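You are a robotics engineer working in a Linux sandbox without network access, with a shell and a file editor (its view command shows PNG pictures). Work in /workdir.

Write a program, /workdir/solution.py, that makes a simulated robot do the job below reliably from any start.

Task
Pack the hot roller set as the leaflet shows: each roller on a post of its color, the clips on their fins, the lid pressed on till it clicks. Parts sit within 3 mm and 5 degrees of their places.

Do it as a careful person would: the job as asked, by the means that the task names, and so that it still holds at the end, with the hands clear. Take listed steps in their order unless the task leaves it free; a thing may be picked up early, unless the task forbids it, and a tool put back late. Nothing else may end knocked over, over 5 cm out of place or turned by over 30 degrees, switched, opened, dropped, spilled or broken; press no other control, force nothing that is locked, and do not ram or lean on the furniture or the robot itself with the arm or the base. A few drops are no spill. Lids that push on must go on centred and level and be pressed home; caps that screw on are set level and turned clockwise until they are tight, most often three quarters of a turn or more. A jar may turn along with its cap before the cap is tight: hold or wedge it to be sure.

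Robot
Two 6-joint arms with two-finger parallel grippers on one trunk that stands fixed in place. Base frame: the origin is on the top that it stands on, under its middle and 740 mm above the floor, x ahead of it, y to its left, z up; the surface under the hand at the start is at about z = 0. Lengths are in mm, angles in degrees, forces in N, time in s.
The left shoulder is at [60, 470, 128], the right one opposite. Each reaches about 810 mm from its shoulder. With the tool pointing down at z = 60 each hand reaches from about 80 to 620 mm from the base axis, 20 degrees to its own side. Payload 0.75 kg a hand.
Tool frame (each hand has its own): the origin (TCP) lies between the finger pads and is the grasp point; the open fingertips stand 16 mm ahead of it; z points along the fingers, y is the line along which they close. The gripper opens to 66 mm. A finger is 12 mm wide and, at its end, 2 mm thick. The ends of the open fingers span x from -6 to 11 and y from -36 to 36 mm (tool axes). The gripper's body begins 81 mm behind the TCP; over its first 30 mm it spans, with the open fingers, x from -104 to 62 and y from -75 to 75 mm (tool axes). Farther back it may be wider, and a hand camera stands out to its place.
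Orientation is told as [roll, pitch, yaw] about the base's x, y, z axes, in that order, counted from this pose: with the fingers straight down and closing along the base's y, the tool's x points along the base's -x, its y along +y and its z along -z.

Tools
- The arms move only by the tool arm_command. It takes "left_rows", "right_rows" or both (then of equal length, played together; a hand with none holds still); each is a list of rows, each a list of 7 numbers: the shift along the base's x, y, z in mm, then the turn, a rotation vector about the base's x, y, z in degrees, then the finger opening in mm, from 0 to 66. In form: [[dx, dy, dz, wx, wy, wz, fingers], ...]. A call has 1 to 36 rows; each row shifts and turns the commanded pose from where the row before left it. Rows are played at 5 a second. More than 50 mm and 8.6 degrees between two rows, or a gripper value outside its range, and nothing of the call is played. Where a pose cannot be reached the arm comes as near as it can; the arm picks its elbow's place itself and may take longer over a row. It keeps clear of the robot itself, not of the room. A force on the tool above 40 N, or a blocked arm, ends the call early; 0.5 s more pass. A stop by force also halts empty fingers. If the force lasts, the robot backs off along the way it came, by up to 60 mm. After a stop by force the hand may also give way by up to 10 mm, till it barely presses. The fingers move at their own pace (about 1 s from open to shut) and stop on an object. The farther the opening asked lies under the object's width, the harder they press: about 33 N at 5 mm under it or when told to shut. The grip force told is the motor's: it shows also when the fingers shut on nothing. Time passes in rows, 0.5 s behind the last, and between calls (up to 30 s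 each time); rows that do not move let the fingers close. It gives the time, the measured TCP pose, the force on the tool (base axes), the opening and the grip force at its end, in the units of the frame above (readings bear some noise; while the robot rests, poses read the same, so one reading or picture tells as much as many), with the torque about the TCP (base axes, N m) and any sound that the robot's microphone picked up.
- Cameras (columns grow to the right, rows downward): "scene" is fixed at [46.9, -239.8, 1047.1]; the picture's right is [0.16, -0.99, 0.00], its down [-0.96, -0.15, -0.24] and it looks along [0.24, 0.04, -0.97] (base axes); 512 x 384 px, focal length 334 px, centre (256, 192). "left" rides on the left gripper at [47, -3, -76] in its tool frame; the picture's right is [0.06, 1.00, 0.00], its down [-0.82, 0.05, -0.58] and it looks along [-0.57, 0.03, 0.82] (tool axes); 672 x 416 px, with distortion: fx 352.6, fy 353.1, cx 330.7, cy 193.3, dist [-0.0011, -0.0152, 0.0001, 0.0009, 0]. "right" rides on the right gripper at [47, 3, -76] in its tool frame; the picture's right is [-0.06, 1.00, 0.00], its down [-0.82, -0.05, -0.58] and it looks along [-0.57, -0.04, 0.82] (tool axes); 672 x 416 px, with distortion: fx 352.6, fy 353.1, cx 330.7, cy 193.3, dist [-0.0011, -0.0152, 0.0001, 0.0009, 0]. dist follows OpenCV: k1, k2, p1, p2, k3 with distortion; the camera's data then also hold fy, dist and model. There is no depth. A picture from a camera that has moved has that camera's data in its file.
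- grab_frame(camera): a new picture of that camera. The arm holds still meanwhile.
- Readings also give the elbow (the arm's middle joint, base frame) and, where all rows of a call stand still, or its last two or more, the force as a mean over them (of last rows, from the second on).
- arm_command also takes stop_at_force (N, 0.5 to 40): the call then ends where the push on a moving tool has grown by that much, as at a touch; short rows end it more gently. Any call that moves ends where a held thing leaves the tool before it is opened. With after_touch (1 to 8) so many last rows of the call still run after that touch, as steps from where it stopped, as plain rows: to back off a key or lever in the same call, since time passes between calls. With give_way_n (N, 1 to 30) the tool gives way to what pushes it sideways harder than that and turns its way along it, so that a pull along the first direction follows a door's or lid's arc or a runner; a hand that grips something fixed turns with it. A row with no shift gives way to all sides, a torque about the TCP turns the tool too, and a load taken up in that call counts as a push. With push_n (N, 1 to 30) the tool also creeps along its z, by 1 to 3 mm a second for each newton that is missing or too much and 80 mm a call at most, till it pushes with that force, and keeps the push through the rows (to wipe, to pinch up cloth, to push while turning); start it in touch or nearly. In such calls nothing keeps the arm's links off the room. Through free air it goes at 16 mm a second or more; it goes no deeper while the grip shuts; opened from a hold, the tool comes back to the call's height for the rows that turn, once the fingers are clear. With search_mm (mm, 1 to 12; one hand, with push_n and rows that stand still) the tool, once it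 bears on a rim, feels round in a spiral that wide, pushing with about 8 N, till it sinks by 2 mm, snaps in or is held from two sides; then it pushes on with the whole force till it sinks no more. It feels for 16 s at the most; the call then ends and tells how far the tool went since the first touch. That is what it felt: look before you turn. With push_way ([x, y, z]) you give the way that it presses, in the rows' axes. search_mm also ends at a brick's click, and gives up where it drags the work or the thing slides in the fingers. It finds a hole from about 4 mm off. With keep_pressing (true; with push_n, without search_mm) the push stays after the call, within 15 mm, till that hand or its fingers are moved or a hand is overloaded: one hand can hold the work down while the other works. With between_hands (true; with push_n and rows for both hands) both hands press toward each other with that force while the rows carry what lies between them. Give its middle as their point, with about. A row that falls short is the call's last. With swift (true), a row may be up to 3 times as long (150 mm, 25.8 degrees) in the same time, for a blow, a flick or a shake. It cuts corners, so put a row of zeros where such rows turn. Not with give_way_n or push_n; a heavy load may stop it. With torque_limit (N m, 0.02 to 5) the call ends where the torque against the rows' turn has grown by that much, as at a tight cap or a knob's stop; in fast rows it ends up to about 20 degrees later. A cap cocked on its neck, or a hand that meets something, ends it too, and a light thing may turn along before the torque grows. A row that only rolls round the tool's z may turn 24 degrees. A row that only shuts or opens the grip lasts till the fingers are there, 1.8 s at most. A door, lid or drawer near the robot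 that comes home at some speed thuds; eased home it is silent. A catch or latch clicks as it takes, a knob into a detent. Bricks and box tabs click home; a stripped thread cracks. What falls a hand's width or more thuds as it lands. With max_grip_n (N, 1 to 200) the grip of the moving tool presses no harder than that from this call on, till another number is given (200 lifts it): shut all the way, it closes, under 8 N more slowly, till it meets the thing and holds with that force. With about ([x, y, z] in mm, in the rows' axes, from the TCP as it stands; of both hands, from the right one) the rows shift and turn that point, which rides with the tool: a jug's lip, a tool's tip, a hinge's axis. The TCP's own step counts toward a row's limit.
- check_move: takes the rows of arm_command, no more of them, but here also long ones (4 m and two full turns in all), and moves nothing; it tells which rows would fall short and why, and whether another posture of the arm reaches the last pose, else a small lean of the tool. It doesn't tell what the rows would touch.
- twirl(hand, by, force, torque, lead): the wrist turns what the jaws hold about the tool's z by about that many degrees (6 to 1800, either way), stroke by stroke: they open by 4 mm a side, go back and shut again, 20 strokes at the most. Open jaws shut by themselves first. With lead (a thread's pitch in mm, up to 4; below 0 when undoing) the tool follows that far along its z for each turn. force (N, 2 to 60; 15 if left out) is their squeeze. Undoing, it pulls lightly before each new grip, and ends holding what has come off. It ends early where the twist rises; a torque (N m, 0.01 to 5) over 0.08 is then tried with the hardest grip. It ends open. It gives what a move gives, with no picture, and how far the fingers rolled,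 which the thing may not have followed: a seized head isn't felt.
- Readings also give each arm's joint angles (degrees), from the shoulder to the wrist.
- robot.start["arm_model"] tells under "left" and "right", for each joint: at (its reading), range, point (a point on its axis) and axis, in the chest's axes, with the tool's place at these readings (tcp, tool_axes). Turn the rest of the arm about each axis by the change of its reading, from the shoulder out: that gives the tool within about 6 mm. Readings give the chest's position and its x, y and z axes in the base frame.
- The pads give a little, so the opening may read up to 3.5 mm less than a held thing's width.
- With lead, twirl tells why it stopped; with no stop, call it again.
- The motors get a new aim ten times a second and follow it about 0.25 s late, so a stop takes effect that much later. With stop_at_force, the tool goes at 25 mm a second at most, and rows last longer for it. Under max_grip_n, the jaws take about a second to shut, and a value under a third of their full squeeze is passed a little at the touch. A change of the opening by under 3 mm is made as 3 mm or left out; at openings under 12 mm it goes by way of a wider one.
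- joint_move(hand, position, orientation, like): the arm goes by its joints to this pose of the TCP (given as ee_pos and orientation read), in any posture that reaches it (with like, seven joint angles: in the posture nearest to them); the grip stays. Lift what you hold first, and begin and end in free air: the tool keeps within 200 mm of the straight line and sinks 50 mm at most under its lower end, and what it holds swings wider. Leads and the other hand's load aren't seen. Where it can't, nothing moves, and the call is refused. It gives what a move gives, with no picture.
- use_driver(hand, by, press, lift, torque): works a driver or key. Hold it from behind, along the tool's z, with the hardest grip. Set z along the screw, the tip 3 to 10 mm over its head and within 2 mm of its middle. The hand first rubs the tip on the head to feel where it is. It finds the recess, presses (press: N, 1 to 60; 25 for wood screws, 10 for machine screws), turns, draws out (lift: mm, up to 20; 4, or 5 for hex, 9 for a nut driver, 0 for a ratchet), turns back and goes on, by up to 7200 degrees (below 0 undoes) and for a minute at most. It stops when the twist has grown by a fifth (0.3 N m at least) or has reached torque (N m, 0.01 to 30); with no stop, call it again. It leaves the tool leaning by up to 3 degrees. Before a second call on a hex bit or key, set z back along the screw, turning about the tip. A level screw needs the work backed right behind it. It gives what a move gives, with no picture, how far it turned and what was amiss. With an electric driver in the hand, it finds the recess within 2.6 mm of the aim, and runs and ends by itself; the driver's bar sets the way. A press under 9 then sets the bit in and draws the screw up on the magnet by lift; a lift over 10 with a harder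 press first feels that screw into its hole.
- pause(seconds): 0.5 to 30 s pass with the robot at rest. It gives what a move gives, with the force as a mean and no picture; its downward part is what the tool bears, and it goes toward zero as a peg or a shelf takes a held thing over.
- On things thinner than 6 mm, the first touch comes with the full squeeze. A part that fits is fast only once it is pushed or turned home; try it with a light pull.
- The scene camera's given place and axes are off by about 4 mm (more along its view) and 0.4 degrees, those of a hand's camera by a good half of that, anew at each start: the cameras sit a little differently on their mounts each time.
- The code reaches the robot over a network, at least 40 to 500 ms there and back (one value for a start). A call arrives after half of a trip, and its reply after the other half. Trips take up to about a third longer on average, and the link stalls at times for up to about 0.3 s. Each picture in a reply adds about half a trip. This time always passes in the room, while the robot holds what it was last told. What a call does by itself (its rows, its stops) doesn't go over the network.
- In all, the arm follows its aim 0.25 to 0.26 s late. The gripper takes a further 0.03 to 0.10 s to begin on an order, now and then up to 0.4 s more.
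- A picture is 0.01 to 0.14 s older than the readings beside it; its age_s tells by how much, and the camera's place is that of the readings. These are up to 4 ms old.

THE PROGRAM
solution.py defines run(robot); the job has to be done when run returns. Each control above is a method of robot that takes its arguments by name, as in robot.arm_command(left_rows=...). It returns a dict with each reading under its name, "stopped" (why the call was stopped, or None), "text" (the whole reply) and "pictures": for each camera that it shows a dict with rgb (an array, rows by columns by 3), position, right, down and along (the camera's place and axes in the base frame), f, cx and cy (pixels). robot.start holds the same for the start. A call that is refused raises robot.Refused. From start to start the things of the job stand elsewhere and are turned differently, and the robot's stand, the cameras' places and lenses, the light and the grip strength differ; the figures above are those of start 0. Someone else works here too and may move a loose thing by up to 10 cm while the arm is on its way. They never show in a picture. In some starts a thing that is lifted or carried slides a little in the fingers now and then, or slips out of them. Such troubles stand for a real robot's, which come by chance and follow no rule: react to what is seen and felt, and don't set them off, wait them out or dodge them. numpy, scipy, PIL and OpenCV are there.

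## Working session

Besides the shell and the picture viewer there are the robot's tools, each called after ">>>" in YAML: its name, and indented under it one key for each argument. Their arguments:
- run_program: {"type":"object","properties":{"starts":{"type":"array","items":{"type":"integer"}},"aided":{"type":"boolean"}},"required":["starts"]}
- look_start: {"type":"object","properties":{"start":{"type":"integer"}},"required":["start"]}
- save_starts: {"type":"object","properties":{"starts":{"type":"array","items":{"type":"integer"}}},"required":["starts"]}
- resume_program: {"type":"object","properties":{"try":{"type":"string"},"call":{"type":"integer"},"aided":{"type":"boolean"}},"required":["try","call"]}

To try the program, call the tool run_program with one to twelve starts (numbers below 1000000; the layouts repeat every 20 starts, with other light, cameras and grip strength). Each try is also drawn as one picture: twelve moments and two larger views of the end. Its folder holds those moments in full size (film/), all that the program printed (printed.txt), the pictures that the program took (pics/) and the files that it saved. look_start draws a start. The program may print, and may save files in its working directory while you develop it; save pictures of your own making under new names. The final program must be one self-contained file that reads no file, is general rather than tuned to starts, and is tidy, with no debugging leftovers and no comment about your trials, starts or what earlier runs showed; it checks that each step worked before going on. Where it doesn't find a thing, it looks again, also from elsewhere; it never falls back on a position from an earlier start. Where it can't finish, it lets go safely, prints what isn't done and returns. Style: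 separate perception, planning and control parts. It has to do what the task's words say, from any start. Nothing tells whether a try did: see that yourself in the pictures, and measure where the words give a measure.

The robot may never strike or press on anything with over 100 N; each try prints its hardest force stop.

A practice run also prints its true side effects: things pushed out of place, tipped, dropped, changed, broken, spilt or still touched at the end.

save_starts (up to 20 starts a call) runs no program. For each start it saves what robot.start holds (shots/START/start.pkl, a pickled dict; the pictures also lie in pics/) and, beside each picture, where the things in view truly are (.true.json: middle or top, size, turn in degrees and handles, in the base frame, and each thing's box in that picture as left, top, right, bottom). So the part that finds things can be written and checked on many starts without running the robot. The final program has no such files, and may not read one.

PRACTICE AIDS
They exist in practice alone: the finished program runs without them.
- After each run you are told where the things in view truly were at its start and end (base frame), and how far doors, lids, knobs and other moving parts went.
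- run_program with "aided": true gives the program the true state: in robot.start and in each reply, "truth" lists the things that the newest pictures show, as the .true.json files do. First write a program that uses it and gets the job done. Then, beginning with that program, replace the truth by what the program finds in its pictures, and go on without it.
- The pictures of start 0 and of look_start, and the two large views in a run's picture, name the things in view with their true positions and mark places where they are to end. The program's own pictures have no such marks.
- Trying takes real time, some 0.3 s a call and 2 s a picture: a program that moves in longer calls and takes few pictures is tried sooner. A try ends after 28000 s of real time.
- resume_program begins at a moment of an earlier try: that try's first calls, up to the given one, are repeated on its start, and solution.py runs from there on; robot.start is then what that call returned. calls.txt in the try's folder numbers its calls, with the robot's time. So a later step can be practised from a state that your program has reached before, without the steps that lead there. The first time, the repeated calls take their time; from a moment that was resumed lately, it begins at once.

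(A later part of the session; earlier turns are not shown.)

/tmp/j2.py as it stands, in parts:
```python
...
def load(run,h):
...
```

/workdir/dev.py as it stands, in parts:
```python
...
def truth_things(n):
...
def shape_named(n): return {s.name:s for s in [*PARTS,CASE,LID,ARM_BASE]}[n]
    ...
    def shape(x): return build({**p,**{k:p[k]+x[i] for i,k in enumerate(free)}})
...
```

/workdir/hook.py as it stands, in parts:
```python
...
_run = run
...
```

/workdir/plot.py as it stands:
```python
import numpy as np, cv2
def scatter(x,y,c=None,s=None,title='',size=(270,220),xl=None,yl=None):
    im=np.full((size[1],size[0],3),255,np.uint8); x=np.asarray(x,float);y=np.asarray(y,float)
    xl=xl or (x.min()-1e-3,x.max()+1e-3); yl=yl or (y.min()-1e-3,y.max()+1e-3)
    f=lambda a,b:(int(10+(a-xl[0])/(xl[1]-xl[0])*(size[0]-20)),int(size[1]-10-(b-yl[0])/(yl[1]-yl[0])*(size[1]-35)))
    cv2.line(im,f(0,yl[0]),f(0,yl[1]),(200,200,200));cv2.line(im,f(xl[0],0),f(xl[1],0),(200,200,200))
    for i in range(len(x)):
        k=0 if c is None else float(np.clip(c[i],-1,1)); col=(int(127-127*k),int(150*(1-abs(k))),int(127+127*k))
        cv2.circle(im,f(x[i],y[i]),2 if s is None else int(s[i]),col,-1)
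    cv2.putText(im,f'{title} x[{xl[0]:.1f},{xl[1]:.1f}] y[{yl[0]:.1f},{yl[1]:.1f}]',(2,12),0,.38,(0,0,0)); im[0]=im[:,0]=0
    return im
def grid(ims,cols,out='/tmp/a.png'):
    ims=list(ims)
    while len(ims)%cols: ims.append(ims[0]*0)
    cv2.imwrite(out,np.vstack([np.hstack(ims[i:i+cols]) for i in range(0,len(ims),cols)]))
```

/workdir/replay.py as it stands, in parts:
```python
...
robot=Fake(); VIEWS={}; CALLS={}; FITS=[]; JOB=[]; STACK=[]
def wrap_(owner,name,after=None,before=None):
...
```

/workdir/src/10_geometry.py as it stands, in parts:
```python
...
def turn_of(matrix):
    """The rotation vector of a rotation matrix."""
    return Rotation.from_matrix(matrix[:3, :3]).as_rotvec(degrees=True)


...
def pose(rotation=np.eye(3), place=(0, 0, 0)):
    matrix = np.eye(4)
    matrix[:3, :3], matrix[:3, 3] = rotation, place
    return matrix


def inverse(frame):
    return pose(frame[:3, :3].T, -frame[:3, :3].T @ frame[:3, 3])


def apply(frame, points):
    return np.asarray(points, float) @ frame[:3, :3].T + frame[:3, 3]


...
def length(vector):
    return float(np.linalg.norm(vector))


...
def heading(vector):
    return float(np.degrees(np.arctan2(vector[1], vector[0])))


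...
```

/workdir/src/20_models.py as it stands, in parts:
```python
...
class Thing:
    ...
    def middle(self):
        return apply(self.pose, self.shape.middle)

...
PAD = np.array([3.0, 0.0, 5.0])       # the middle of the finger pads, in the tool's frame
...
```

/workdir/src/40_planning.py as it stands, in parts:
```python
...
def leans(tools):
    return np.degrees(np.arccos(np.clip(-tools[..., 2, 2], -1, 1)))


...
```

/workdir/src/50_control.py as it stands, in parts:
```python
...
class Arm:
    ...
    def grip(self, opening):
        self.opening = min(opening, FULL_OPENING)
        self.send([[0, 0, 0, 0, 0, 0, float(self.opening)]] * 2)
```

```bash
cd /workdir; cp -r src old/src_012; cat replay.py; cat /tmp/r14.py; cat /tmp/dump.py; sed -n 60,200p dev.py; ls runs | tail -14; ls runs/012_start121
```

```text
"""exec after setting RUN (and optionally CURRENT=True): replays a try; fills LOOKS_, CALLS, FITS"""
import pickle,sys,glob,copy,io,contextlib
sys.path.insert(0,'/workdir')
exec(open('/workdir/dev.py').read())
_src=open(f'/workdir/runs/{RUN}/solution.py').read()
if globals().get('CURRENT'): _src=''.join(open(f).read() for f in sorted(glob.glob('/workdir/src/[1-6]*.py')))+_src[_src.index('\n\n# ---- development hook'):]
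exec(compile(_src,'sol','exec'))
class End(BaseException): pass
class Fake:
    class Refused(Exception): pass
    def __init__(s): s.start,s.log=pickle.load(open(f'/workdir/runs/{RUN}/log.pkl','rb')); s.k=0; s.t=0
    def __getattr__(s,name):
        def call(**a):
            if s.k>=min(len(s.log),globals().get('UPTO',9999)): raise End()
            n,args,r=s.log[s.k]; s.k+=1
            if n!=name or (n=='grab_frame' and a!=args): print('DIVERGED at',s.k,name,n); raise End()
            if 'refused' in r: raise s.Refused(r['refused'])
            r=dict(r); r['pictures']={c:dict(p,rgb=cv2.imdecode(p['rgb'],1)) for c,p in r['pictures'].items()}; s.t=r.get('time',s.t); s.last=r; s.args=args
            return r
        return call
robot=Fake(); VIEWS={}; CALLS={}; FITS=[]; JOB=[]; STACK=[]
def wrap_(owner,name,after=None,before=None):
    f=owner[name] if isinstance(owner,dict) else getattr(owner,name)
    def g(*a,**k):
        if before: before(*a,**k)
        STACK.append(name)
        try: r=f(*a,**k)
        finally: STACK.pop()
        if after: after(r,*a,**k)
        return r
    owner.__setitem__(name,g) if isinstance(owner,dict) else setattr(owner,name,g)
def _look(v,arm): v.k=robot.k; v.arm=arm; v.tool=arm.tool; v.where='/'.join(STACK); VIEWS[robot.k]=v
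wrap_(Arm,'look',_look)
AIM=[None]
def _aim(arm,goals,*a,**k): AIM[0]=goals[-1]
wrap_(Arm,'follow',None,_aim)
def _send(r,arm,rows,**o):
    CALLS[robot.k]=dict(arm=arm,aim=AIM[0],read=arm.read.copy(),tool=arm.tool,reply=robot.last,where='/'.join(x for x in STACK if x not in('follow','rest')),n=len(rows),load=arm.carried if arm.load else None,o=o); AIM[0]=None
wrap_(Arm,'send',_send)
def _fit(f,views,things,others,*a,**k): FITS.append(dict(k=robot.k,fit=f,views=views,before=[Thing(t.shape,t.pose.copy()) for t in things],after=[Thing(t.shape,f.motion@t.pose) for t in things],others=[Thing(t.shape,t.pose.copy()) for t in others],where='/'.join(STACK)))
wrap_(globals(),'fit_outlines',_fit)
wrap_(Job,'__init__',lambda r,j,*a:JOB.append(j))
for _c in(Job,Arm,Scene):
    for _n,_f in list(vars(_c).items()):
        if callable(_f) and _n not in('__init__','look','send','do','note','follow','use','fill','seek','missing','putting','miss','seated','packed','things','loose_of','ground','in_bounds'): wrap_(_c,_n)
def play(quiet=False):
    try:
        with contextlib.redirect_stdout(io.StringIO() if quiet else sys.stdout): DEV(robot) if 'DEV' in globals() else _run(robot)
    except End: pass
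def show_fit(F,zoom=1):
    v=F['views'][-1]; im=overlay(v,F['before'],F['others'],zoom,(255,0,0)); im=overlay(v,F['after'],F['others'],zoom,(255,255,0),im)
    im=np.ascontiguousarray(im[::-1,::-1,::-1]); cv2.putText(im,f"{F['k']} {F['where'].split('/')[-1]} {F['fit'].edges} {F['fit'].share:.2f}",(5,18),0,.6,(0,255,0),2); return im
def show_view(k,things=(),scale=1):
    im=np.ascontiguousarray(overlay(VIEWS[k],list(things))[::-1,::-1,::-1]); im=cv2.resize(im,None,fx=scale,fy=scale,interpolation=cv2.INTER_AREA); cv2.putText(im,f"{k} {VIEWS[k].where}",(5,18),0,.55,(0,255,0),2); return im
def list_fits(a=0,b=9999):
    for F in FITS:
        if a<=F['k']<=b: print(F['k'],F['where'],F['before'][0].shape.name,F['fit'].edges,round(F['fit'].share,2),'rot',turn_of(F['fit'].motion).round(1),'d',(F['after'][0].middle-F['before'][0].middle).round(1),'at',F['after'][0].middle.round(1))
def list_calls(a=0,b=9999,only=''):
    for k,c in CALLS.items():
        if a<=k<=b and only in c['where']:
            arm=c['arm']; r=c['reply']; s=arm.side; q=arm.kinematics.joints(c['read']); Rq=about_z(q[0])
            e='' if c['aim'] is None else f"err {(Rq.T@(c['tool']-c['aim'])[:3,3]).round(1)} {length(turn_of(c['tool']@inverse(c['aim']))):.1f}"
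            print(k,f"{r['time']:.0f}",s[0],c['where'][-20:],c['n'],'tcp',c['tool'][:3,3].round().astype(int),e,'F',np.round(r[s+'_ft_force']).astype(int),'w',r[s+'_width'],('foot '+str(c['load'].pose[:3,3].round(1))) if c['load'] else '',r.get('heard',''),(r['stopped'] or '')[:60])
import sys
RUN=sys.argv[1]
exec(open('/workdir/replay.py').read())
play(True)
print('case',JOB[0].scene.case.pose[:3,3])
for a,b in zip(sys.argv[2::2],sys.argv[3::2]): list_calls(int(a),int(b)); list_fits(int(a),int(b))
import sys,pickle
RUN=sys.argv[1]
exec(open('/workdir/replay.py').read())
play(True)
def vd(v):
    c=[c for c in CALLS if c<v.k and CALLS[c]['arm'] is v.arm]
    return dict(k=v.k,rgb=v.rgb,camera=v.camera,matrix=v.matrix,distortion=v.distortion,tool=v.tool,width=CALLS[max(c)]['reply'][v.arm.side+'_width'],side=v.arm.side,hidden=v.hidden,where=v.where)
V={k:vd(v) for k,v in VIEWS.items()}
L=[dict(k=F['k'],where=F['where'],name=F['before'][0].shape.name,before=F['before'][0].pose,after=F['after'][0].pose,others=[(t.shape.name,t.pose) for t in F['others'] if t.shape.name not in('hand','fingers')],views=[v.k for v in F['views']],share=F['fit'].share,edges=F['fit'].edges) for F in FITS]
pickle.dump((V,L,JOB[0].scene.case.pose),open(f'/tmp/d_{RUN}.pkl','wb'))
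print(RUN,len(robot.log))
def fit_shape(views,build,p,free,T0,others=(),reaches=(4,3,3,2,2),cam=.4,prior=3.):
    """fit shape parameters, pose (x y z yaw) and small camera shifts"""
    x=np.zeros(len(free)+4+2*len(views)); p0=dict(p); C0=[v.camera.copy() for v in views]
    def mk(x):
        q=dict(p0); q.update({k:p0[k]+x[i] for i,k in enumerate(free)}); n=len(free)
        for j,v in enumerate(views): v.camera=C0[j]@pose(place=[*x[n+4+2*j:n+6+2*j],0])
        return q,Thing(build(q),pose(about_z(x[n+3])@T0[:3,:3],T0[:3,3]+x[n:n+3]))
    for R in reaches:
        q,t=mk(x); obs=[]
        for v in views:
            P,n,off=find_edges(v,[t],list(others),R); k=~np.isnan(off); P,n,off=P[k],n[k],off[k]; uv=v.project(P)
            met,_=trace(v,uv-.7*n,[t]); obs.append([(uv+n*off[:,None])[met==s] for s in t.shape.solids])
        def res(x):
            q,t=mk(x); r=[hull_dist(o,v.project(apply(t.pose,s.points))) for v,ob in zip(views,obs) for s,o in zip(t.shape.solids,ob) if len(o)]
            return np.r_[np.concatenate(r),x[:len(free)]/prior,x[len(free)+4:]/cam]
        def jac(x):
            r=res(x); return np.column_stack([(res(x+.05*e)-r)/.05 for e in np.eye(len(x))])
        s=least_squares(res,x,jac,loss='cauchy',f_scale=.6,max_nfev=4); x=s.x
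    q,t=mk(x); print({k:round(float(q[k]),1) for k in free},'pose',t.pose[:3,3],round(heading(t.pose[:3,0]),1),'n',len(s.fun),'med',np.median(abs(s.fun)).round(2))
    return q,t
def mkview(d):
    v=View(dict(rgb=np.zeros((8,8,3),np.uint8),f=1,cx=0,cy=0,right=[1,0,0],down=[0,1,0],along=[0,0,1],position=[0,0,0]))
    v.rgb=d['rgb']; v.size=np.array(v.rgb.shape[1::-1]); v.matrix=d['matrix']; v.distortion=d['distortion']; v.camera=d['camera'].copy()
    v.hidden=np.zeros(v.rgb.shape[:2],bool); v.colours=v.sort_colours(); v.tool=d['tool']; v.width=d['width']; v.k=d['k']; v.side=d['side']; return v
def shape_named(n): return {s.name:s for s in [*PARTS,CASE,LID,ARM_BASE]}[n]
def load_dump(run):
    V,L,case=pickle.load(open(f'/tmp/d_{run}.pkl','rb')); C={}
    def view(k):
        if k not in C: C[k]=mkview(V[k]); C[k].hidden=V[k]['hidden'].copy(); C[k].where=V[k]['where']
        return C[k]
    for l in L: l['O']=[Thing(shape_named(n),p) for n,p in l['others']]
    return view,L,case,V
def joint_fit(samples,build,p,free,reaches=(4,3,2),prior=1.,sig=None):
    """samples: (views, pose, others, spread6); shared shape parameters, a pose step for each"""
    n=len(free); x=np.zeros(n); Y=np.zeros((len(samples),6))
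    def shape(x): return build({**p,**{k:p[k]+x[i] for i,k in enumerate(free)}})
    def placed(sh,s,y): return Thing(sh,nudged(s[1],y,apply(s[1],sh.middle)))
    for R in reaches:
        sh=shape(x); OB=[]
        for s,y in zip(samples,Y):
            t=placed(sh,s,y); ob=[]
            for v in s[0]:
                P,nn,off=find_edges(v,[t],list(s[2]),R); k=~np.isnan(off); P,nn,off=P[k],nn[k],off[k]; uv=v.project(P)
                met=trace(v,uv-.7*nn,[t])[0] if k.any() else np.zeros(0,object); ob.append([(uv+nn*off[:,None])[met==so] for so in sh.solids])
            OB.append(ob)
        def res(sh,i,y):
            t=placed(sh,samples[i],y); return np.concatenate([np.zeros(0)]+[hull_dist(o,v.project(apply(t.pose,so.points))) for v,ob in zip(samples[i][0],OB[i]) for so,o in zip(sh.solids,ob) if len(o)])
        for it in range(2):
            sh=shape(x); shs=[shape(x+.05*e) for e in np.eye(n)]; H=np.eye(n)/prior**2; g=-x/prior**2; back=[]; E=[]
            for i,s in enumerate(samples):
                r=res(sh,i,Y[i]); A=np.column_stack([(res(z,i,Y[i])-r)/.05 for z in shs]); B=np.column_stack([(res(sh,i,Y[i]+.05*e)-r)/.05 for e in np.eye(6)])
                w=.1/(1+(r/.7)**2); Pm=np.diag(1/np.array(s[3],float)**2); D=np.linalg.inv(B.T@(B*w[:,None])+Pm); C=A.T@(B*w[:,None]); gb=-B.T@(w*r)-Pm@Y[i]
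                H=H+A.T@(A*w[:,None])-C@D@C.T; g=g-A.T@(w*r)-C@D@gb; back.append((D,C,gb)); E.append(abs(r))
            dx=np.linalg.solve(H,g); x=x+dx
            for i,(D,C,gb) in enumerate(back): Y[i]+=D@(gb-C.T@dx)
    q={**p,**{k:round(float(p[k]+x[i]),2) for i,k in enumerate(free)}}; print(q,'sd',np.sqrt(np.diag(np.linalg.inv(H))),'med',np.median(np.concatenate(E)).round(2),len(samples))
    return q,[placed(shape(x),s,y) for s,y in zip(samples,Y)],Y
011_start106
011_start107
012_start120
012_start121
012_start122
012_start123
012_start124
012_start125
012_start126
012_start127
012_start128
012_start129
012_start130
012_start131
calls.txt
film
film.png
log.pkl
pics
printed.txt
solution.py
```

```bash
cd /workdir && for s in 120 129 130; do ls runs/012_start$s; tail -3 runs/012_start$s/calls.txt; cat runs/012_start$s/printed.txt | tail; done 2>&1 | head -40
cat > dump.py <<'EOF'
"""dump.py RUN: replays a try; writes /tmp/d_RUN.pkl and /tmp/t_RUN.txt (calls, fits and prints in order)"""
import sys,pickle
RUN=sys.argv[1]
exec(open('/workdir/replay.py').read())
import builtins
PR=[]
_print=builtins.print
def _p(*a,**k): PR.append((robot.k,' '.join(map(str,a))))
print=_p
SNAP=[]
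def _snap(r,job,*a,**k):
    s=job.scene; SNAP.append(dict(k=robot.k,case=s.case.pose.copy(),bench=s.bench.pose.copy(),loose=[(t.shape.name,t.pose.copy()) for t in s.loose],filled=[x.name for x in s.filled]))
wrap_(Job,'update',_snap)
def _plan(r,job,plan,*a,**k): _p('PLAN',plan.arm.side,plan.thing.shape.name,plan.thing.middle.round(1),'tilt',round(plan.thing.tilt),'slot',plan.slot and plan.slot.name,'cost',round(plan.cost,1),'pad',apply(plan.grip,PAD).round(),'across',plan.grip[:3,1].round(1),'lean',round(float(leans(plan.thing.pose@plan.grip))),round(float(leans(plan.goal@plan.grip))))
wrap_(Job,'pick',None,lambda job,plan:_plan(None,job,plan))
try: DEV(robot) if 'DEV' in globals() else _run(robot)
except End: pass
print=_print
def vd(v):
    c=[c for c in CALLS if c<v.k and CALLS[c]['arm'] is v.arm]
    return dict(k=v.k,rgb=v.rgb.astype(np.float16),camera=v.camera,matrix=v.matrix,distortion=v.distortion,tool=v.tool,width=CALLS[max(c)]['reply'][v.arm.side+'_width'],side=v.arm.side,hidden=v.hidden,where=v.where)
V={k:vd(v) for k,v in VIEWS.items()}
FITS=[F for i,F in enumerate(FITS) if not(F['before'][0].shape.colour=='clear' and i+1<len(FITS) and FITS[i+1]['before'][0].shape.colour=='clear')]
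L=[dict(k=F['k'],where=F['where'],name=F['before'][0].shape.name,before=F['before'][0].pose,after=F['after'][0].pose,also=[(t.shape.name,t.pose) for t in F['after'][1:]],others=[(t.shape.name,t.pose) for t in F['others'] if t.shape.name not in('hand','fingers')],views=[v.k for v in F['views']],share=F['fit'].share,edges=F['fit'].edges) for F in FITS]
pickle.dump((V,L,JOB[0].scene.case.pose),open(f'/tmp/d_{RUN}.pkl','wb'))
pickle.dump((SNAP,{a.side:a.calibration.values for a in JOB[0].arms}),open(f'/tmp/s_{RUN}.pkl','wb'))
lines=[]
for k,c in CALLS.items():
    arm=c['arm']; r=c['reply']; s=arm.side
    e='' if c['aim'] is None else f"err {(c['tool']-c['aim'])[:3,3].round(1)} {length(turn_of(c['tool']@inverse(c['aim']))):.1f}"
    lines.append((k,0,' '.join(map(str,[k,s[0],c['where'][-16:],c['n'],'tcp',c['tool'][:3,3].round().astype(int),e,'F',np.round(r[s+'_ft_force']).astype(int),'w',r[s+'_width'],('foot '+str(c['load'].pose[:3,3].round(1))+' t%.1f'%c['load'].tilt) if c['load'] else '',r.get('heard',''),('STOP' if 'force' in (r['stopped'] or '') else (r['stopped'] or '')[:60])]))))
for F in FITS: lines.append((F['k'],1,' '.join(map(str,[F['k'],'  fit','/'.join(F['where'].split('/')[-3:]),F['before'][0].shape.name,F['fit'].edges,round(F['fit'].share,2),'rot',turn_of(F['fit'].motion).round(1),'d',(F['after'][0].middle-F['before'][0].middle).round(1),'at',F['after'][0].middle.round(1)]))))
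for k,t in PR: lines.append((k,2,f'{k} >>> {t}'))
import re
open(f'/tmp/t_{RUN}.txt','w').write('\n'.join(re.sub(r' +',' ',l[2]).replace('[ ','[').replace(' ]',']') for l in sorted(lines,key=lambda l:l[:2]))+'\n')
print(RUN,len(robot.log))
EOF
sed -i "s/v.rgb=d\['rgb'\];/v.rgb=d['rgb'].astype(np.float32);/" dev.py
cat > t.sh <<'EOF'
#!/bin/sh
# t.sh RUN a b: the lines of a replayed try
awk -v a=$2 -v b=$3 '$1>=a && $1<=b' /tmp/t_$1.txt
EOF
chmod +x t.sh; rm -f /tmp/d_009* /tmp/d_010*; df -h /tmp | tail -1; free -g | head -2
export OMP_NUM_THREADS=1 OPENBLAS_NUM_THREADS=1; time (for s in 121 122 123 124 125 126 127 128 131; do echo 012_start$s; done | xargs -P2 -n1 python3 dump.py)
```

```text
pics
printed.txt
solution.py
tail: cannot open 'runs/012_start120/calls.txt' for reading: No such file or directory
pink roller 3: the fingers missed the pink roller
pink roller 3: the fingers missed the pink roller
pink roller 3: the fingers missed the pink roller
pink roller 3: the fingers missed the pink roller
pink roller 3: the fingers missed the pink roller
pink roller 3: the fingers missed the pink roller
clip 3: the clip is no longer where it was
clip 3: the clip is no longer where it was
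clip 3: the clip is no longer where it was
clip 3: the clip is no longer where it was
pics
printed.txt
solution.py
tail: cannot open 'runs/012_start129/calls.txt' for reading: No such file or directory
doubt ['clip 2']
doubt ['clip 2']
doubt ['clip 2']
clip 2: the clip does not sit right
clip 3: the clip is no longer where it was
clip 3: the clip cannot be taken as it lies
clip 3: the clip cannot be taken as it lies
clip 3: the clip cannot be taken as it lies
clip 3: the clip is no longer where it was
clip 3: the fingers missed the clip
pics
printed.txt
solution.py
tail: cannot open 'runs/012_start130/calls.txt' for reading: No such file or directory
teal roller 1: the fingers missed the teal roller
teal roller 2: the left arm was stopped in row 5 (left hand): the arm was blocked; the commanded pose is now the measured one
teal roller 2: the fingers missed the teal roller
teal roller 2: the teal roller cannot be taken as it lies
teal roller 2: the teal roller is no longer where it was
teal roller 3: the teal roller cannot be taken as it lies
teal roller 3: the case is no longer where it was
purple roller 1 caught 45.3
/dev/vda        252G  4.1G   78G   6% /
               total        used        free      shared  buff/cache   available
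Mem:               3           0           3           0           0           3
012_start121 397
012_start123 377
012_start122 465
012_start124 406
012_start125 397
012_start126 377
012_start127 477
012_start131 492
012_start128 454
real	8m18.604s
user	15m36.378s
sys	0m7.304s
```

```bash
cd /workdir && for s in 120 129 130; do echo == $s; ls -la --time-style=full-iso runs/012_start$s | awk '{print $5,$7,$9}'; ls runs/012_start$s/pics | wc -l; ls -l --time-style=full-iso runs/012_start$s/pics | tail -1; uniq -c runs/012_start$s/printed.txt; done; ls -l --time-style=full-iso runs/012_start12[1-8]/log.pkl | awk '{print $5,$7,$9}'; grep -n '>>>' /tmp/t_012_start121.txt | cut -c1-170 | head -24
```

```text
== 120
  
4096 17:46:06.105282758 .
4096 17:48:12.845287391 ..
36864 18:15:14.639201578 .link
12288 18:15:12.672050916 pics
940 18:14:46.629345642 printed.txt
82374 17:46:05.700922143 solution.py
292
-rw-r--r-- 1 agent agent 399712 1970-01-01 00:00:00.000000000 +0000 596_right.png
      1 teal roller 2: the teal roller is no longer where it was
      1 pink roller 3: the pink roller is no longer where it was
      1 pink roller 3 caught 45.9
      1 pink roller 3 caught 48.0
      1 pink roller 3 caught 48.7
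      1 pink roller 3 caught 50.5
      1 pink roller 3 caught 48.4
      1 pink roller 3 caught 49.7
      1 pink roller 3: the pink roller does not go home
      9 pink roller 3: the fingers missed the pink roller
      4 clip 3: the clip is no longer where it was
== 129
  
4096 17:48:13.409287411 .
4096 17:48:12.845287391 ..
20480 18:13:02.347845834 .link
12288 18:13:00.959851196 pics
441 18:11:47.777339105 printed.txt
82374 17:48:12.849638715 solution.py
238
-rw-r--r-- 1 agent agent 287297 1970-01-01 00:00:00.000000000 +0000 438_right.png
      1 teal roller 1 caught 47.6
      1 teal roller 2: the teal roller is no longer where it was
      1 doubt ['clip 1']
      3 doubt ['clip 2']
      1 clip 2: the clip does not sit right
      1 clip 3: the clip is no longer where it was
      3 clip 3: the clip cannot be taken as it lies
      1 clip 3: the clip is no longer where it was
      1 clip 3: the fingers missed the clip
== 130
  
4096 17:48:11.145287328 .
4096 17:48:12.845287391 ..
24576 18:11:59.145339521 .link
12288 18:11:58.432399863 pics
1607 18:07:50.629330438 printed.txt
82374 17:48:10.672458834 solution.py
230
-rw-r--r-- 1 agent agent 331227 1970-01-01 00:00:00.000000000 +0000 492_right.png
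      1 teal roller 1: the right arm was stopped in row 8 (right hand): the force on the tool passed its limit at 40 N (the readings are from after the stop); the commanded pose is now the measured one
      1 teal roller 1: the fingers missed the teal roller
      1 teal roller 1: the left arm was stopped in row 7 (left hand): the arm was blocked; the commanded pose is now the measured one
      1 teal roller 1: the fingers missed the teal roller
      1 teal roller 1: the left arm was stopped in row 5 (left hand): the arm was blocked; the commanded pose is now the measured one
      1 teal roller 1: the fingers missed the teal roller
      1 teal roller 1: the left arm was stopped in row 5 (left hand): the arm was blocked; the commanded pose is now the measured one
      1 teal roller 1: the fingers missed the teal roller
      1 teal roller 1: the left arm was stopped in row 5 (left hand): the arm was blocked; the commanded pose is now the measured one
      1 teal roller 1: the fingers missed the teal roller
      1 teal roller 1: the left arm was stopped in row 5 (left hand): the arm was blocked; the commanded pose is now the measured one
      1 teal roller 1: the fingers missed the teal roller
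      1 teal roller 2: the left arm was stopped in row 5 (left hand): the arm was blocked; the commanded pose is now the measured one
      1 teal roller 2: the fingers missed the teal roller
      1 teal roller 2: the teal roller cannot be taken as it lies
      1 teal roller 2: the teal roller is no longer where it was
      1 teal roller 3: the teal roller cannot be taken as it lies
      1 teal roller 3: the case is no longer where it was
      1 purple roller 1 caught 45.3
      1 purple roller 1 caught 44.2
      1 purple roller 1 caught 44.9
55152528 18:09:20.629333727 runs/012_start121/log.pkl
50807296 18:14:40.609345422 runs/012_start122/log.pkl
41086720 18:08:16.109331369 runs/012_start123/log.pkl
45283033 18:09:55.793335012 runs/012_start124/log.pkl
44082495 18:09:41.613334494 runs/012_start125/log.pkl
41083971 18:08:43.569332373 runs/012_start126/log.pkl
51403162 18:10:03.613335298 runs/012_start127/log.pkl
52748986 18:10:41.485336682 runs/012_start128/log.pkl
41:44 >>> PLAN right teal roller [468.2 -156.3 42.3] tilt 0 slot teal roller 1 cost 2.6 pad [0. 0. 54.] across [-0.5 0.9 0.] lean 30 30
62:60 >>> teal roller 1 caught 48.2
84:76 >>> PLAN right teal roller [324.4 -275. 42.2] tilt 0 slot teal roller 2 cost 1.6 pad [0. 0. 54.] across [-0.7 0.7 0.] lean 25 25
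116:100 >>> PLAN right teal roller [381.1 -287.2 42.6] tilt 0 slot teal roller 3 cost 1.1 pad [0. 0. 54.] across [-0.5 0.9 0.] lean 15 15
147:123 >>> PLAN right purple roller [500.3 -223.5 42.7] tilt 0 slot purple roller 1 cost 2.3 pad [0. 0. 54.] across [-0.5 0.9 0.] lean 25 25
178:146 >>> PLAN right purple roller [296.4 -325.5 42.4] tilt 0 slot purple roller 2 cost 1.9 pad [0. 0. 54.] across [-0.5 0.9 0.] lean 20 20
209:169 >>> PLAN right purple roller [434.5 -317.7 41.7] tilt 0 slot purple roller 3 cost 1.9 pad [0. 0. 54.] across [0. 1. 0.] lean 10 10
241:193 >>> PLAN right pink roller [420.9 -368.2 42.8] tilt 0 slot pink roller 1 cost 2.5 pad [0. 0. 54.] across [-0.3 1. 0.] lean 20 20
272:216 >>> PLAN right pink roller [391.5 -176.3 41.] tilt 0 slot pink roller 2 cost 1.9 pad [0. 0. 54.] across [-0.7 0.7 0.] lean 15 15
308:249 >>> PLAN right pink roller [227. -318.5 41.6] tilt 0 slot pink roller 3 cost 1.8 pad [0. 0. 54.] across [-0.7 0.7 0.] lean 5 5
340:273 >>> PLAN right clip [206.3 -179. 30.7] tilt 0 slot clip 1 cost 1.8 pad [0. 0. 31.] across [0. 1. 0.] lean 0 0
372:297 >>> PLAN right clip [540. -493.7 20.4] tilt 3 slot clip 2 cost 2.7 pad [0. 0. 31.] across [0. -1. 0.] lean 2 2
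375:299 >>> clip 2: the clip is no longer where it was
380:303 >>> PLAN right clip [538.7 -492.2 24.2] tilt 6 slot clip 2 cost 2.7 pad [0. 0. 31.] across [0. -1. 0.] lean 6 2
383:305 >>> clip 2: the clip is no longer where it was
388:309 >>> PLAN right clip [539.5 -408.3 18.8] tilt 4 slot clip 2 cost 2.8 pad [0. 0. 31.] across [0. -1. 0.] lean 0 4
391:311 >>> clip 2: the clip is no longer where it was
396:315 >>> PLAN right clip [538.7 -489.9 26.2] tilt 9 slot clip 2 cost 2.7 pad [0. 0. 31.] across [0. -1. 0.] lean 10 5
399:317 >>> clip 2: the clip is no longer where it was
404:321 >>> PLAN right clip [539.8 -537.2 21.6] tilt 6 slot clip 2 cost 2.8 pad [0. 0. 31.] across [0. 1. 0.] lean 3 5
407:323 >>> clip 2: the clip is no longer where it was
412:327 >>> PLAN right clip [538.2 -409.2 23.2] tilt 8 slot clip 2 cost 2.8 pad [0. 0. 31.] across [0. -1. 0.] lean 3 7
415:329 >>> clip 2: the clip is no longer where it was
420:333 >>> PLAN right clip [539.2 -488.1 27.4] tilt 13 slot clip 2 cost 3.0 pad [0. 0. 31.] across [0. -1. 0.] lean 13 6
```

```bash
cd /workdir && cat > sheet.py <<'EOF'
"""sheet.py RUN cols scale k1 k2 ...: pictures of a try, upright"""
import sys,glob,cv2,numpy as np
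from plot import grid
run,cols,scale=sys.argv[1],int(sys.argv[2]),float(sys.argv[3]); ims=[]
for k in sys.argv[4:]:
    f=glob.glob(f'/workdir/runs/{run}/pics/{int(k):03d}_*.png')[0]; im=cv2.resize(cv2.imread(f)[::-1,::-1],None,fx=scale,fy=scale,interpolation=cv2.INTER_AREA)
    cv2.putText(im,f.split('/')[-1][:-4],(4,16),0,.55,(0,255,0),2); ims.append(im)
grid(ims,cols)
EOF
ls runs/012_start130/pics | grep png | tr '\n' ' ' | sed 's/.png//g; s/_right/r/g; s/_left/l/g' | cut -c1-700; cat runs/012_start130/pics/000_left.json | head -c 600; cat shots/10/pics/000_scene.true.json | python3 -c "
import json,sys
for t in json.load(sys.stdin)['things']: print(t['name'],t['centre'])" | head -14
```

```text
000l 000r 000_scene 005l 007l 009l 011l 014l 016l 018l 022r 024r 026r 029r 031r 033r 036r 038r 041r 043r 047l 049l 051l 053l 057r 060l 064r 066r 069r 071r 080r 085r 088r 097l 099l 102l 120l 122l 124l 142l 144l 146l 163l 166l 168l 184l 186l 188l 200l 203l 205l 217l 219l 222l 233l 236l 240r 242r 244r 246r 253r 257r 267r 271l 274l 276l 278l 285l 289l 292l 295l 303r 305r 307r 314r 318r 326r 328r 330r 333r 340r 344r 353r 360r 367r 375r 377r 380r 382r 388r 392r 401r 403r 405r 407r 413r 418r 425r 427r 429r 431r 438r 442r 450r 452r 454r 456r 463r 467r 474r 476r 478r 480r 488r 492r 
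{"position": [310.4, 29.1, 288.1], "right": [-0.0577, 0.9971, 0.0488], "down": [0.8356, 0.0215, 0.5488], "along": [0.5462, 0.0724, -0.8345], "f": 352.6, "cx": 330.7, "cy": 193.3, "fy": 353.1, "dist": [-0.0011, -0.0152, 0.0001, 0.0009, 0], "model": "radial", "age_s": 0.104}large hot roller [483.0, -195.0, 41.0]
large hot roller [510.0, -292.0, 41.0]
large hot roller [324.0, -197.0, 41.0]
medium hot roller [298.0, -118.0, 41.0]
medium hot roller [396.0, -274.0, 41.0]
medium hot roller [262.0, -323.0, 42.0]
small hot roller [351.0, -253.0, 41.0]
small hot roller [408.0, -198.0, 41.0]
small hot roller [398.0, -332.0, 42.0]
roller clip [258.0, -221.0, 28.0]
roller clip [146.0, -166.0, 19.0]
roller clip [214.0, -316.0, 29.0]
roller case lid [398.0, 260.0, 59.0]
hot roller case [358.0, 20.0, 52.0]
```

```bash
cd /workdir && python3 sheet.py 012_start130 3 0.66 41 53 57 60 64 66 69 71 80 85 88 97
```

```text
(no output)
```

View /tmp/a.png

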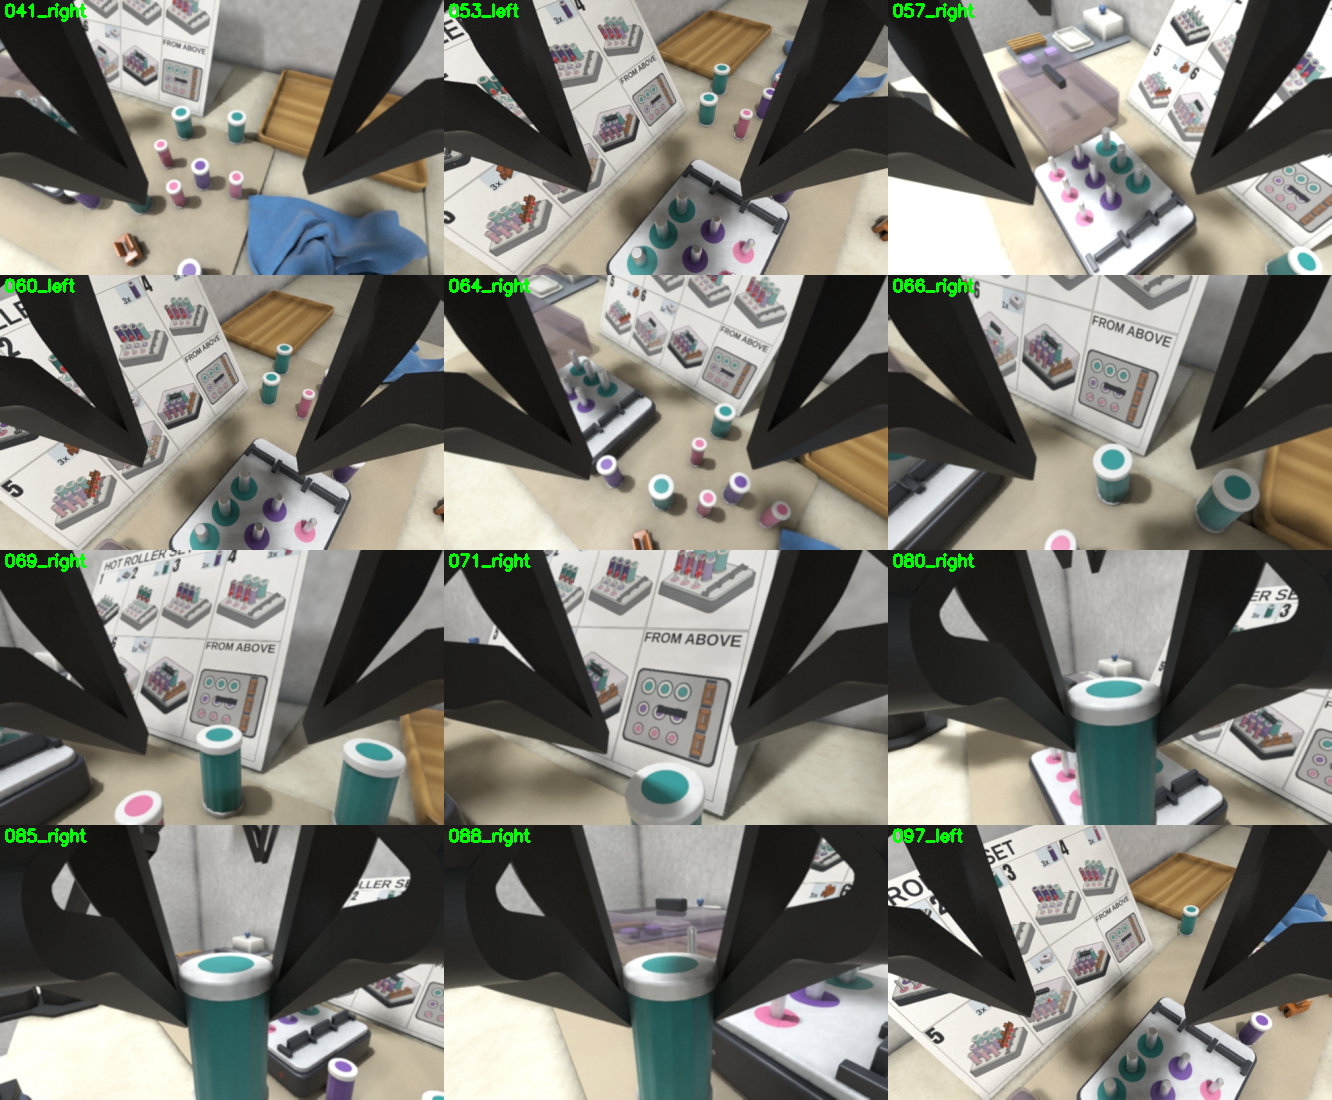

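```bash
cd /workdir && cat > /tmp/a1.py <<'EOF'
exec(open('/workdir/dev.py').read())
for s in [121,122,123,124,125,126,127,128,131]:
    SN,cal=pickle.load(open(f'/tmp/s_012_start{s}.pkl','rb')); S=SN[0]
    print(s,'case',S['case'][:3,3].round(1),round(heading(S['case'][:3,0]),2),'L',cal['left'][:8].round(1),'R',cal['right'][:8].round(1))
    T=truth_things(s); S=[x for x in SN if x['k']<60][-1]; out=[]
    for n,p in S['loose']:
        t=Thing(shape_named(n),p); c=[u for u in T if u.shape is t.shape]; u=min(c,key=lambda u:length(u.middle-t.middle)); d=t.middle-u.middle
        out.append(n[:2]+(str(d.round().astype(int)) if length(d)<30 else '!!'+str(t.middle.round().astype(int))))
    print('    ',' '.join(out).replace('[ ','[').replace('  ',' '))
EOF
python3 /tmp/a1.py; grep -h '>>>' /tmp/t_012_start12[2-8].txt /tmp/t_012_start131.txt | grep -v PLAN | cut -c1-60 | tr '\n' ';' | sed 's/is no longer where it was/gone/g; s/>>> //g'
```

```text
121 case [364.2 -23.   51.7] 0.37 L [ 0.5  0.2 -0.1  1.1 -0.3  3.   0.2  0.3] R [-0.5  0.2 -0.5  3.1 -2.3  2.4 -0.2  0.2]
     li[2 5 1] te[9 7 1] te[12 7 1] te[11 7 1] pu[10 5 1] pu[11 7 0] pu[12 8 0] pi[11 10 1] pi[11 7 0] cl[9 6 0] cl!![547 -493  19] cl[8 8 0] cl[6 8 0]
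122 case [353.2  69.2  51.5] -0.26 L [ 1.1 -0.4  0.1 -3.8  0.9 -1.7  0.3 -0.1] R [-0.5 -1.   0.3  1.3  1.5 -1.2  0.1  0.1]
     li[-5 -2 1] te[-7 -2 0] te[-5 -1 1] te[-6 -2 1] pu[-5 -4 0] pu[-4 2 1] pu[-2 -1 1] pu!![489 540 14] pi[-6 -3 0] pi[-7 -1 1] pi[-4 -1 1] cl!![531 -384  19] cl!![523 -322  28] cl[-7 1 0] cl!![246 -225  28] cl!![560 -309  19]
123 case [356.5 -27.7  51.2] 0.15 L [ 0.7 -0.3  0.1 -1.7  1.   0.3  0.2 -0.1] R [-0.5 -0.3  0.2  1.6 -0.4 -2.5 -0.   0.1]
     li[-3 1 1] te[0 1 1] te[2 3 1] te[1 1 0] pu[6 1 1] pu[5 5 1] pu[0 3 0] pi[7 8 1] pi[0 1 1] pi[-1 1 1] cl[0 2 0] cl[-2 3 0] cl[-2 1 0] cl!![536 -508  19]
124 case [361.8  66.7  51.4] -0.7 L [-0.7  0.4 -0.4  0.2 -1.7  1.   0.1 -0.2] R [-1.  -0.2  0.   0.4  1.4  2.7  0.   0.1]
     li[5 -3 1] te[0 -4 1] te[1 -5 1] te[-1 -3 1] pu[-2 -7 0] pu[3 -4 1] pu!![506 537 14] pi[2 -6 1] pi[2 -3 1] pi[4 -5 1] cl[-1 -5 0] cl[1 -2 0] cl!![540 -349  19] cl!![563 -318  19]
125 case [360.1  20.4  51.4] -0.12 L [ 0.5  1.1 -0.6 -0.7  0.6  0.7 -0.2 -0. ] R [ 0.5  0.9 -0.  -2.7 -0.2  0.8 -0.4 -0.2]
     li[2 1 1] te[2 -3 1] te[-1 24 0] te[4 -1 0] pu[-1 -5 0] pu[3 -1 0] pu[3 -2 0] pi[2 -2 0] pi[3 0 0] pi[3 -2 0] cl!![538 -415  19] cl[1 0 -1] cl[2 1 -1]
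126 case [356.2 -30.1  51.4] 0.07 L [ 0.5  0.5 -0.4 -1.2  0.6  1.6  0.   0.1] R [ 0.7  0.6  0.1 -2.8  0.8 -2.7 -0.2 -0.1]
     li[-2 0 1] te[-2 -1 1] te!![422 -360  27] te[-1 -1 0] te[-1 -3 0] pu[-1 -2 0] pu[-1 -1 1] pu[2 -1 0] pi[-2 -2 0] pi[0 -2 0] pi[-2 -2 0] cl!![532 -502  19] cl[-2 -3 -1] cl[-2 0 -1]
127 case [353.9 -33.6  51.6] 0.25 L [ 1.   0.5 -0.6 -3.2  2.  -0.9 -0.  -0.2] R [ 1.5 -0.1  0.1 -4.6  1.  -2.8  0.1  0.1]
     li[-3 -4 1] te[-5 -5 1] te[-5 -3 1] te[-4 -4 0] pu[-3 -6 1] pu[-4 -4 0] pi[-3 -3 1] cl!![542 -399  19] cl[-5 -6 0] cl!![531 -512  19] cl[-3 -2 0] cl[-4 -5 0] cl!![479 573 11] cl!![431 567 11]
128 case [354.3 120.7  51.9] -0.4 L [ 0.3 -0.2 -0.3 -1.5  1.  -3.8  0.3  0.2] R [-0.2 -1.   0.4  0.7  0.4  1.3  0.1  0.1]
     li[-4 0 1] te[-2 1 1] te[-4 2 1] te[-5 1 0] pu[-4 0 1] pu[-4 2 1] pu[-4 2 1] pu!![499 591 14] pi[-5 2 0] pi[-6 2 0] pi[0 3 0] cl!![526 -295  28] cl!![551 -278  28] cl!![576 -250  19] cl[-3 0 0] cl!![247 -212  28]
131 case [357.8  69.   51.5] -0.33 L [ 1.1  0.  -0.8 -3.6  0.1 -1.2  0.1  0.5] R [-0.8 -0.8  0.2  1.9  0.7  1.1  0.3  0. ]
     li[0 -2 1] te[4 -1 1] te[-1 -5 0] te!![371 -171  42] pu[-1 2 1] pu[1 -2 0] pi[1 -5 0] pi[-2 -4 0] pi[1 1 1] cl!![537 -330  19] cl[-1 -1 0] cl[-2 -1 -1] cl!![600 -308  19] cl!![548 -298  19]
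99 teal roller 2: the teal roller cannot be put in as it;116 teal roller 2: the teal roller is no longer where it;118 teal roller 2: the teal roller is no longer where it;353 clip 1 caught 4.5;397 clip 3: the clip gone;403 clip 3: the clip gone;409 clip 3: the clip gone;415 clip 3: the clip gone;421 clip 3: the clip gone;427 clip 3: the clip gone;433 clip 3: the clip gone;439 clip 3: the clip gone;445 clip 3: the clip gone;451 clip 3: the clip gone;457 clip 3: the clip gone;463 clip 3: the clip gone;465 Not in place: clip 3, lid;307 clip 3: the clip gone;313 clip 3: the clip gone;319 clip 3: the clip gone;325 clip 3: the clip gone;351 doubt ['purple roller 2'];377 The set is packed and shut.;350 clip 3: the clip gone;352 clip 3: the clip gone;380 doubt ['pink roller 1', 'pink roller 2', 'clip 3'];406 The set is packed and shut.;61 teal roller 1 caught 4.1;69 teal roller 1 caught 45.7;77 teal roller 1 caught 46.0;316 clip 2 caught 23.1;324 clip 2 caught 3.6;333 clip 2 caught 10.1;371 doubt ['purple roller 1', 'pink roller 1', 'pink rol;397 The set is packed and shut.;60 teal roller 1 caught 4.9;69 teal roller 1 caught 3.7;78 teal roller 1 caught 15.2;377 The set is packed and shut.;172 purple roller 3: the purple roller is no longer wher;206 doubt ['purple roller 3'];208 doubt ['purple roller 3'];210 doubt ['purple roller 3'];210 purple roller 3: the purple roller does not sit righ;374 clip 3 caught 5.1;382 clip 3 caught 5.4;391 clip 3 caught 5.3;399 clip 3 caught 4.8;407 clip 3 caught 14.5;416 clip 3 caught 5.2;417 clip 3: the clip does not go home;477 The set is packed and shut.;367 clip 2: the clip gone;369 clip 2: the clip gone;390 clip 2 caught 17.4;429 doubt ['pink roller 1'];454 The set is packed and shut.;46 teal roller 1: the teal roller is no longer where it ;48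 teal roller 1: the teal roller is no longer where it ;104 teal roller 2: the teal roller cannot be put in as i;190 purple roller 2: the purple roller is no longer wher;316 clip 1: the clip gone;385 clip 3 caught 4.8;394 clip 3 caught 4.8;401 clip 3 caught 16.0;409 clip 3 caught 4.6;418 clip 3 caught 4.7;426 clip 3 caught 4.8;427 clip 3: the clip does not go home;466 doubt ['purple roller 1'];492 The set is packed and shut.;
```

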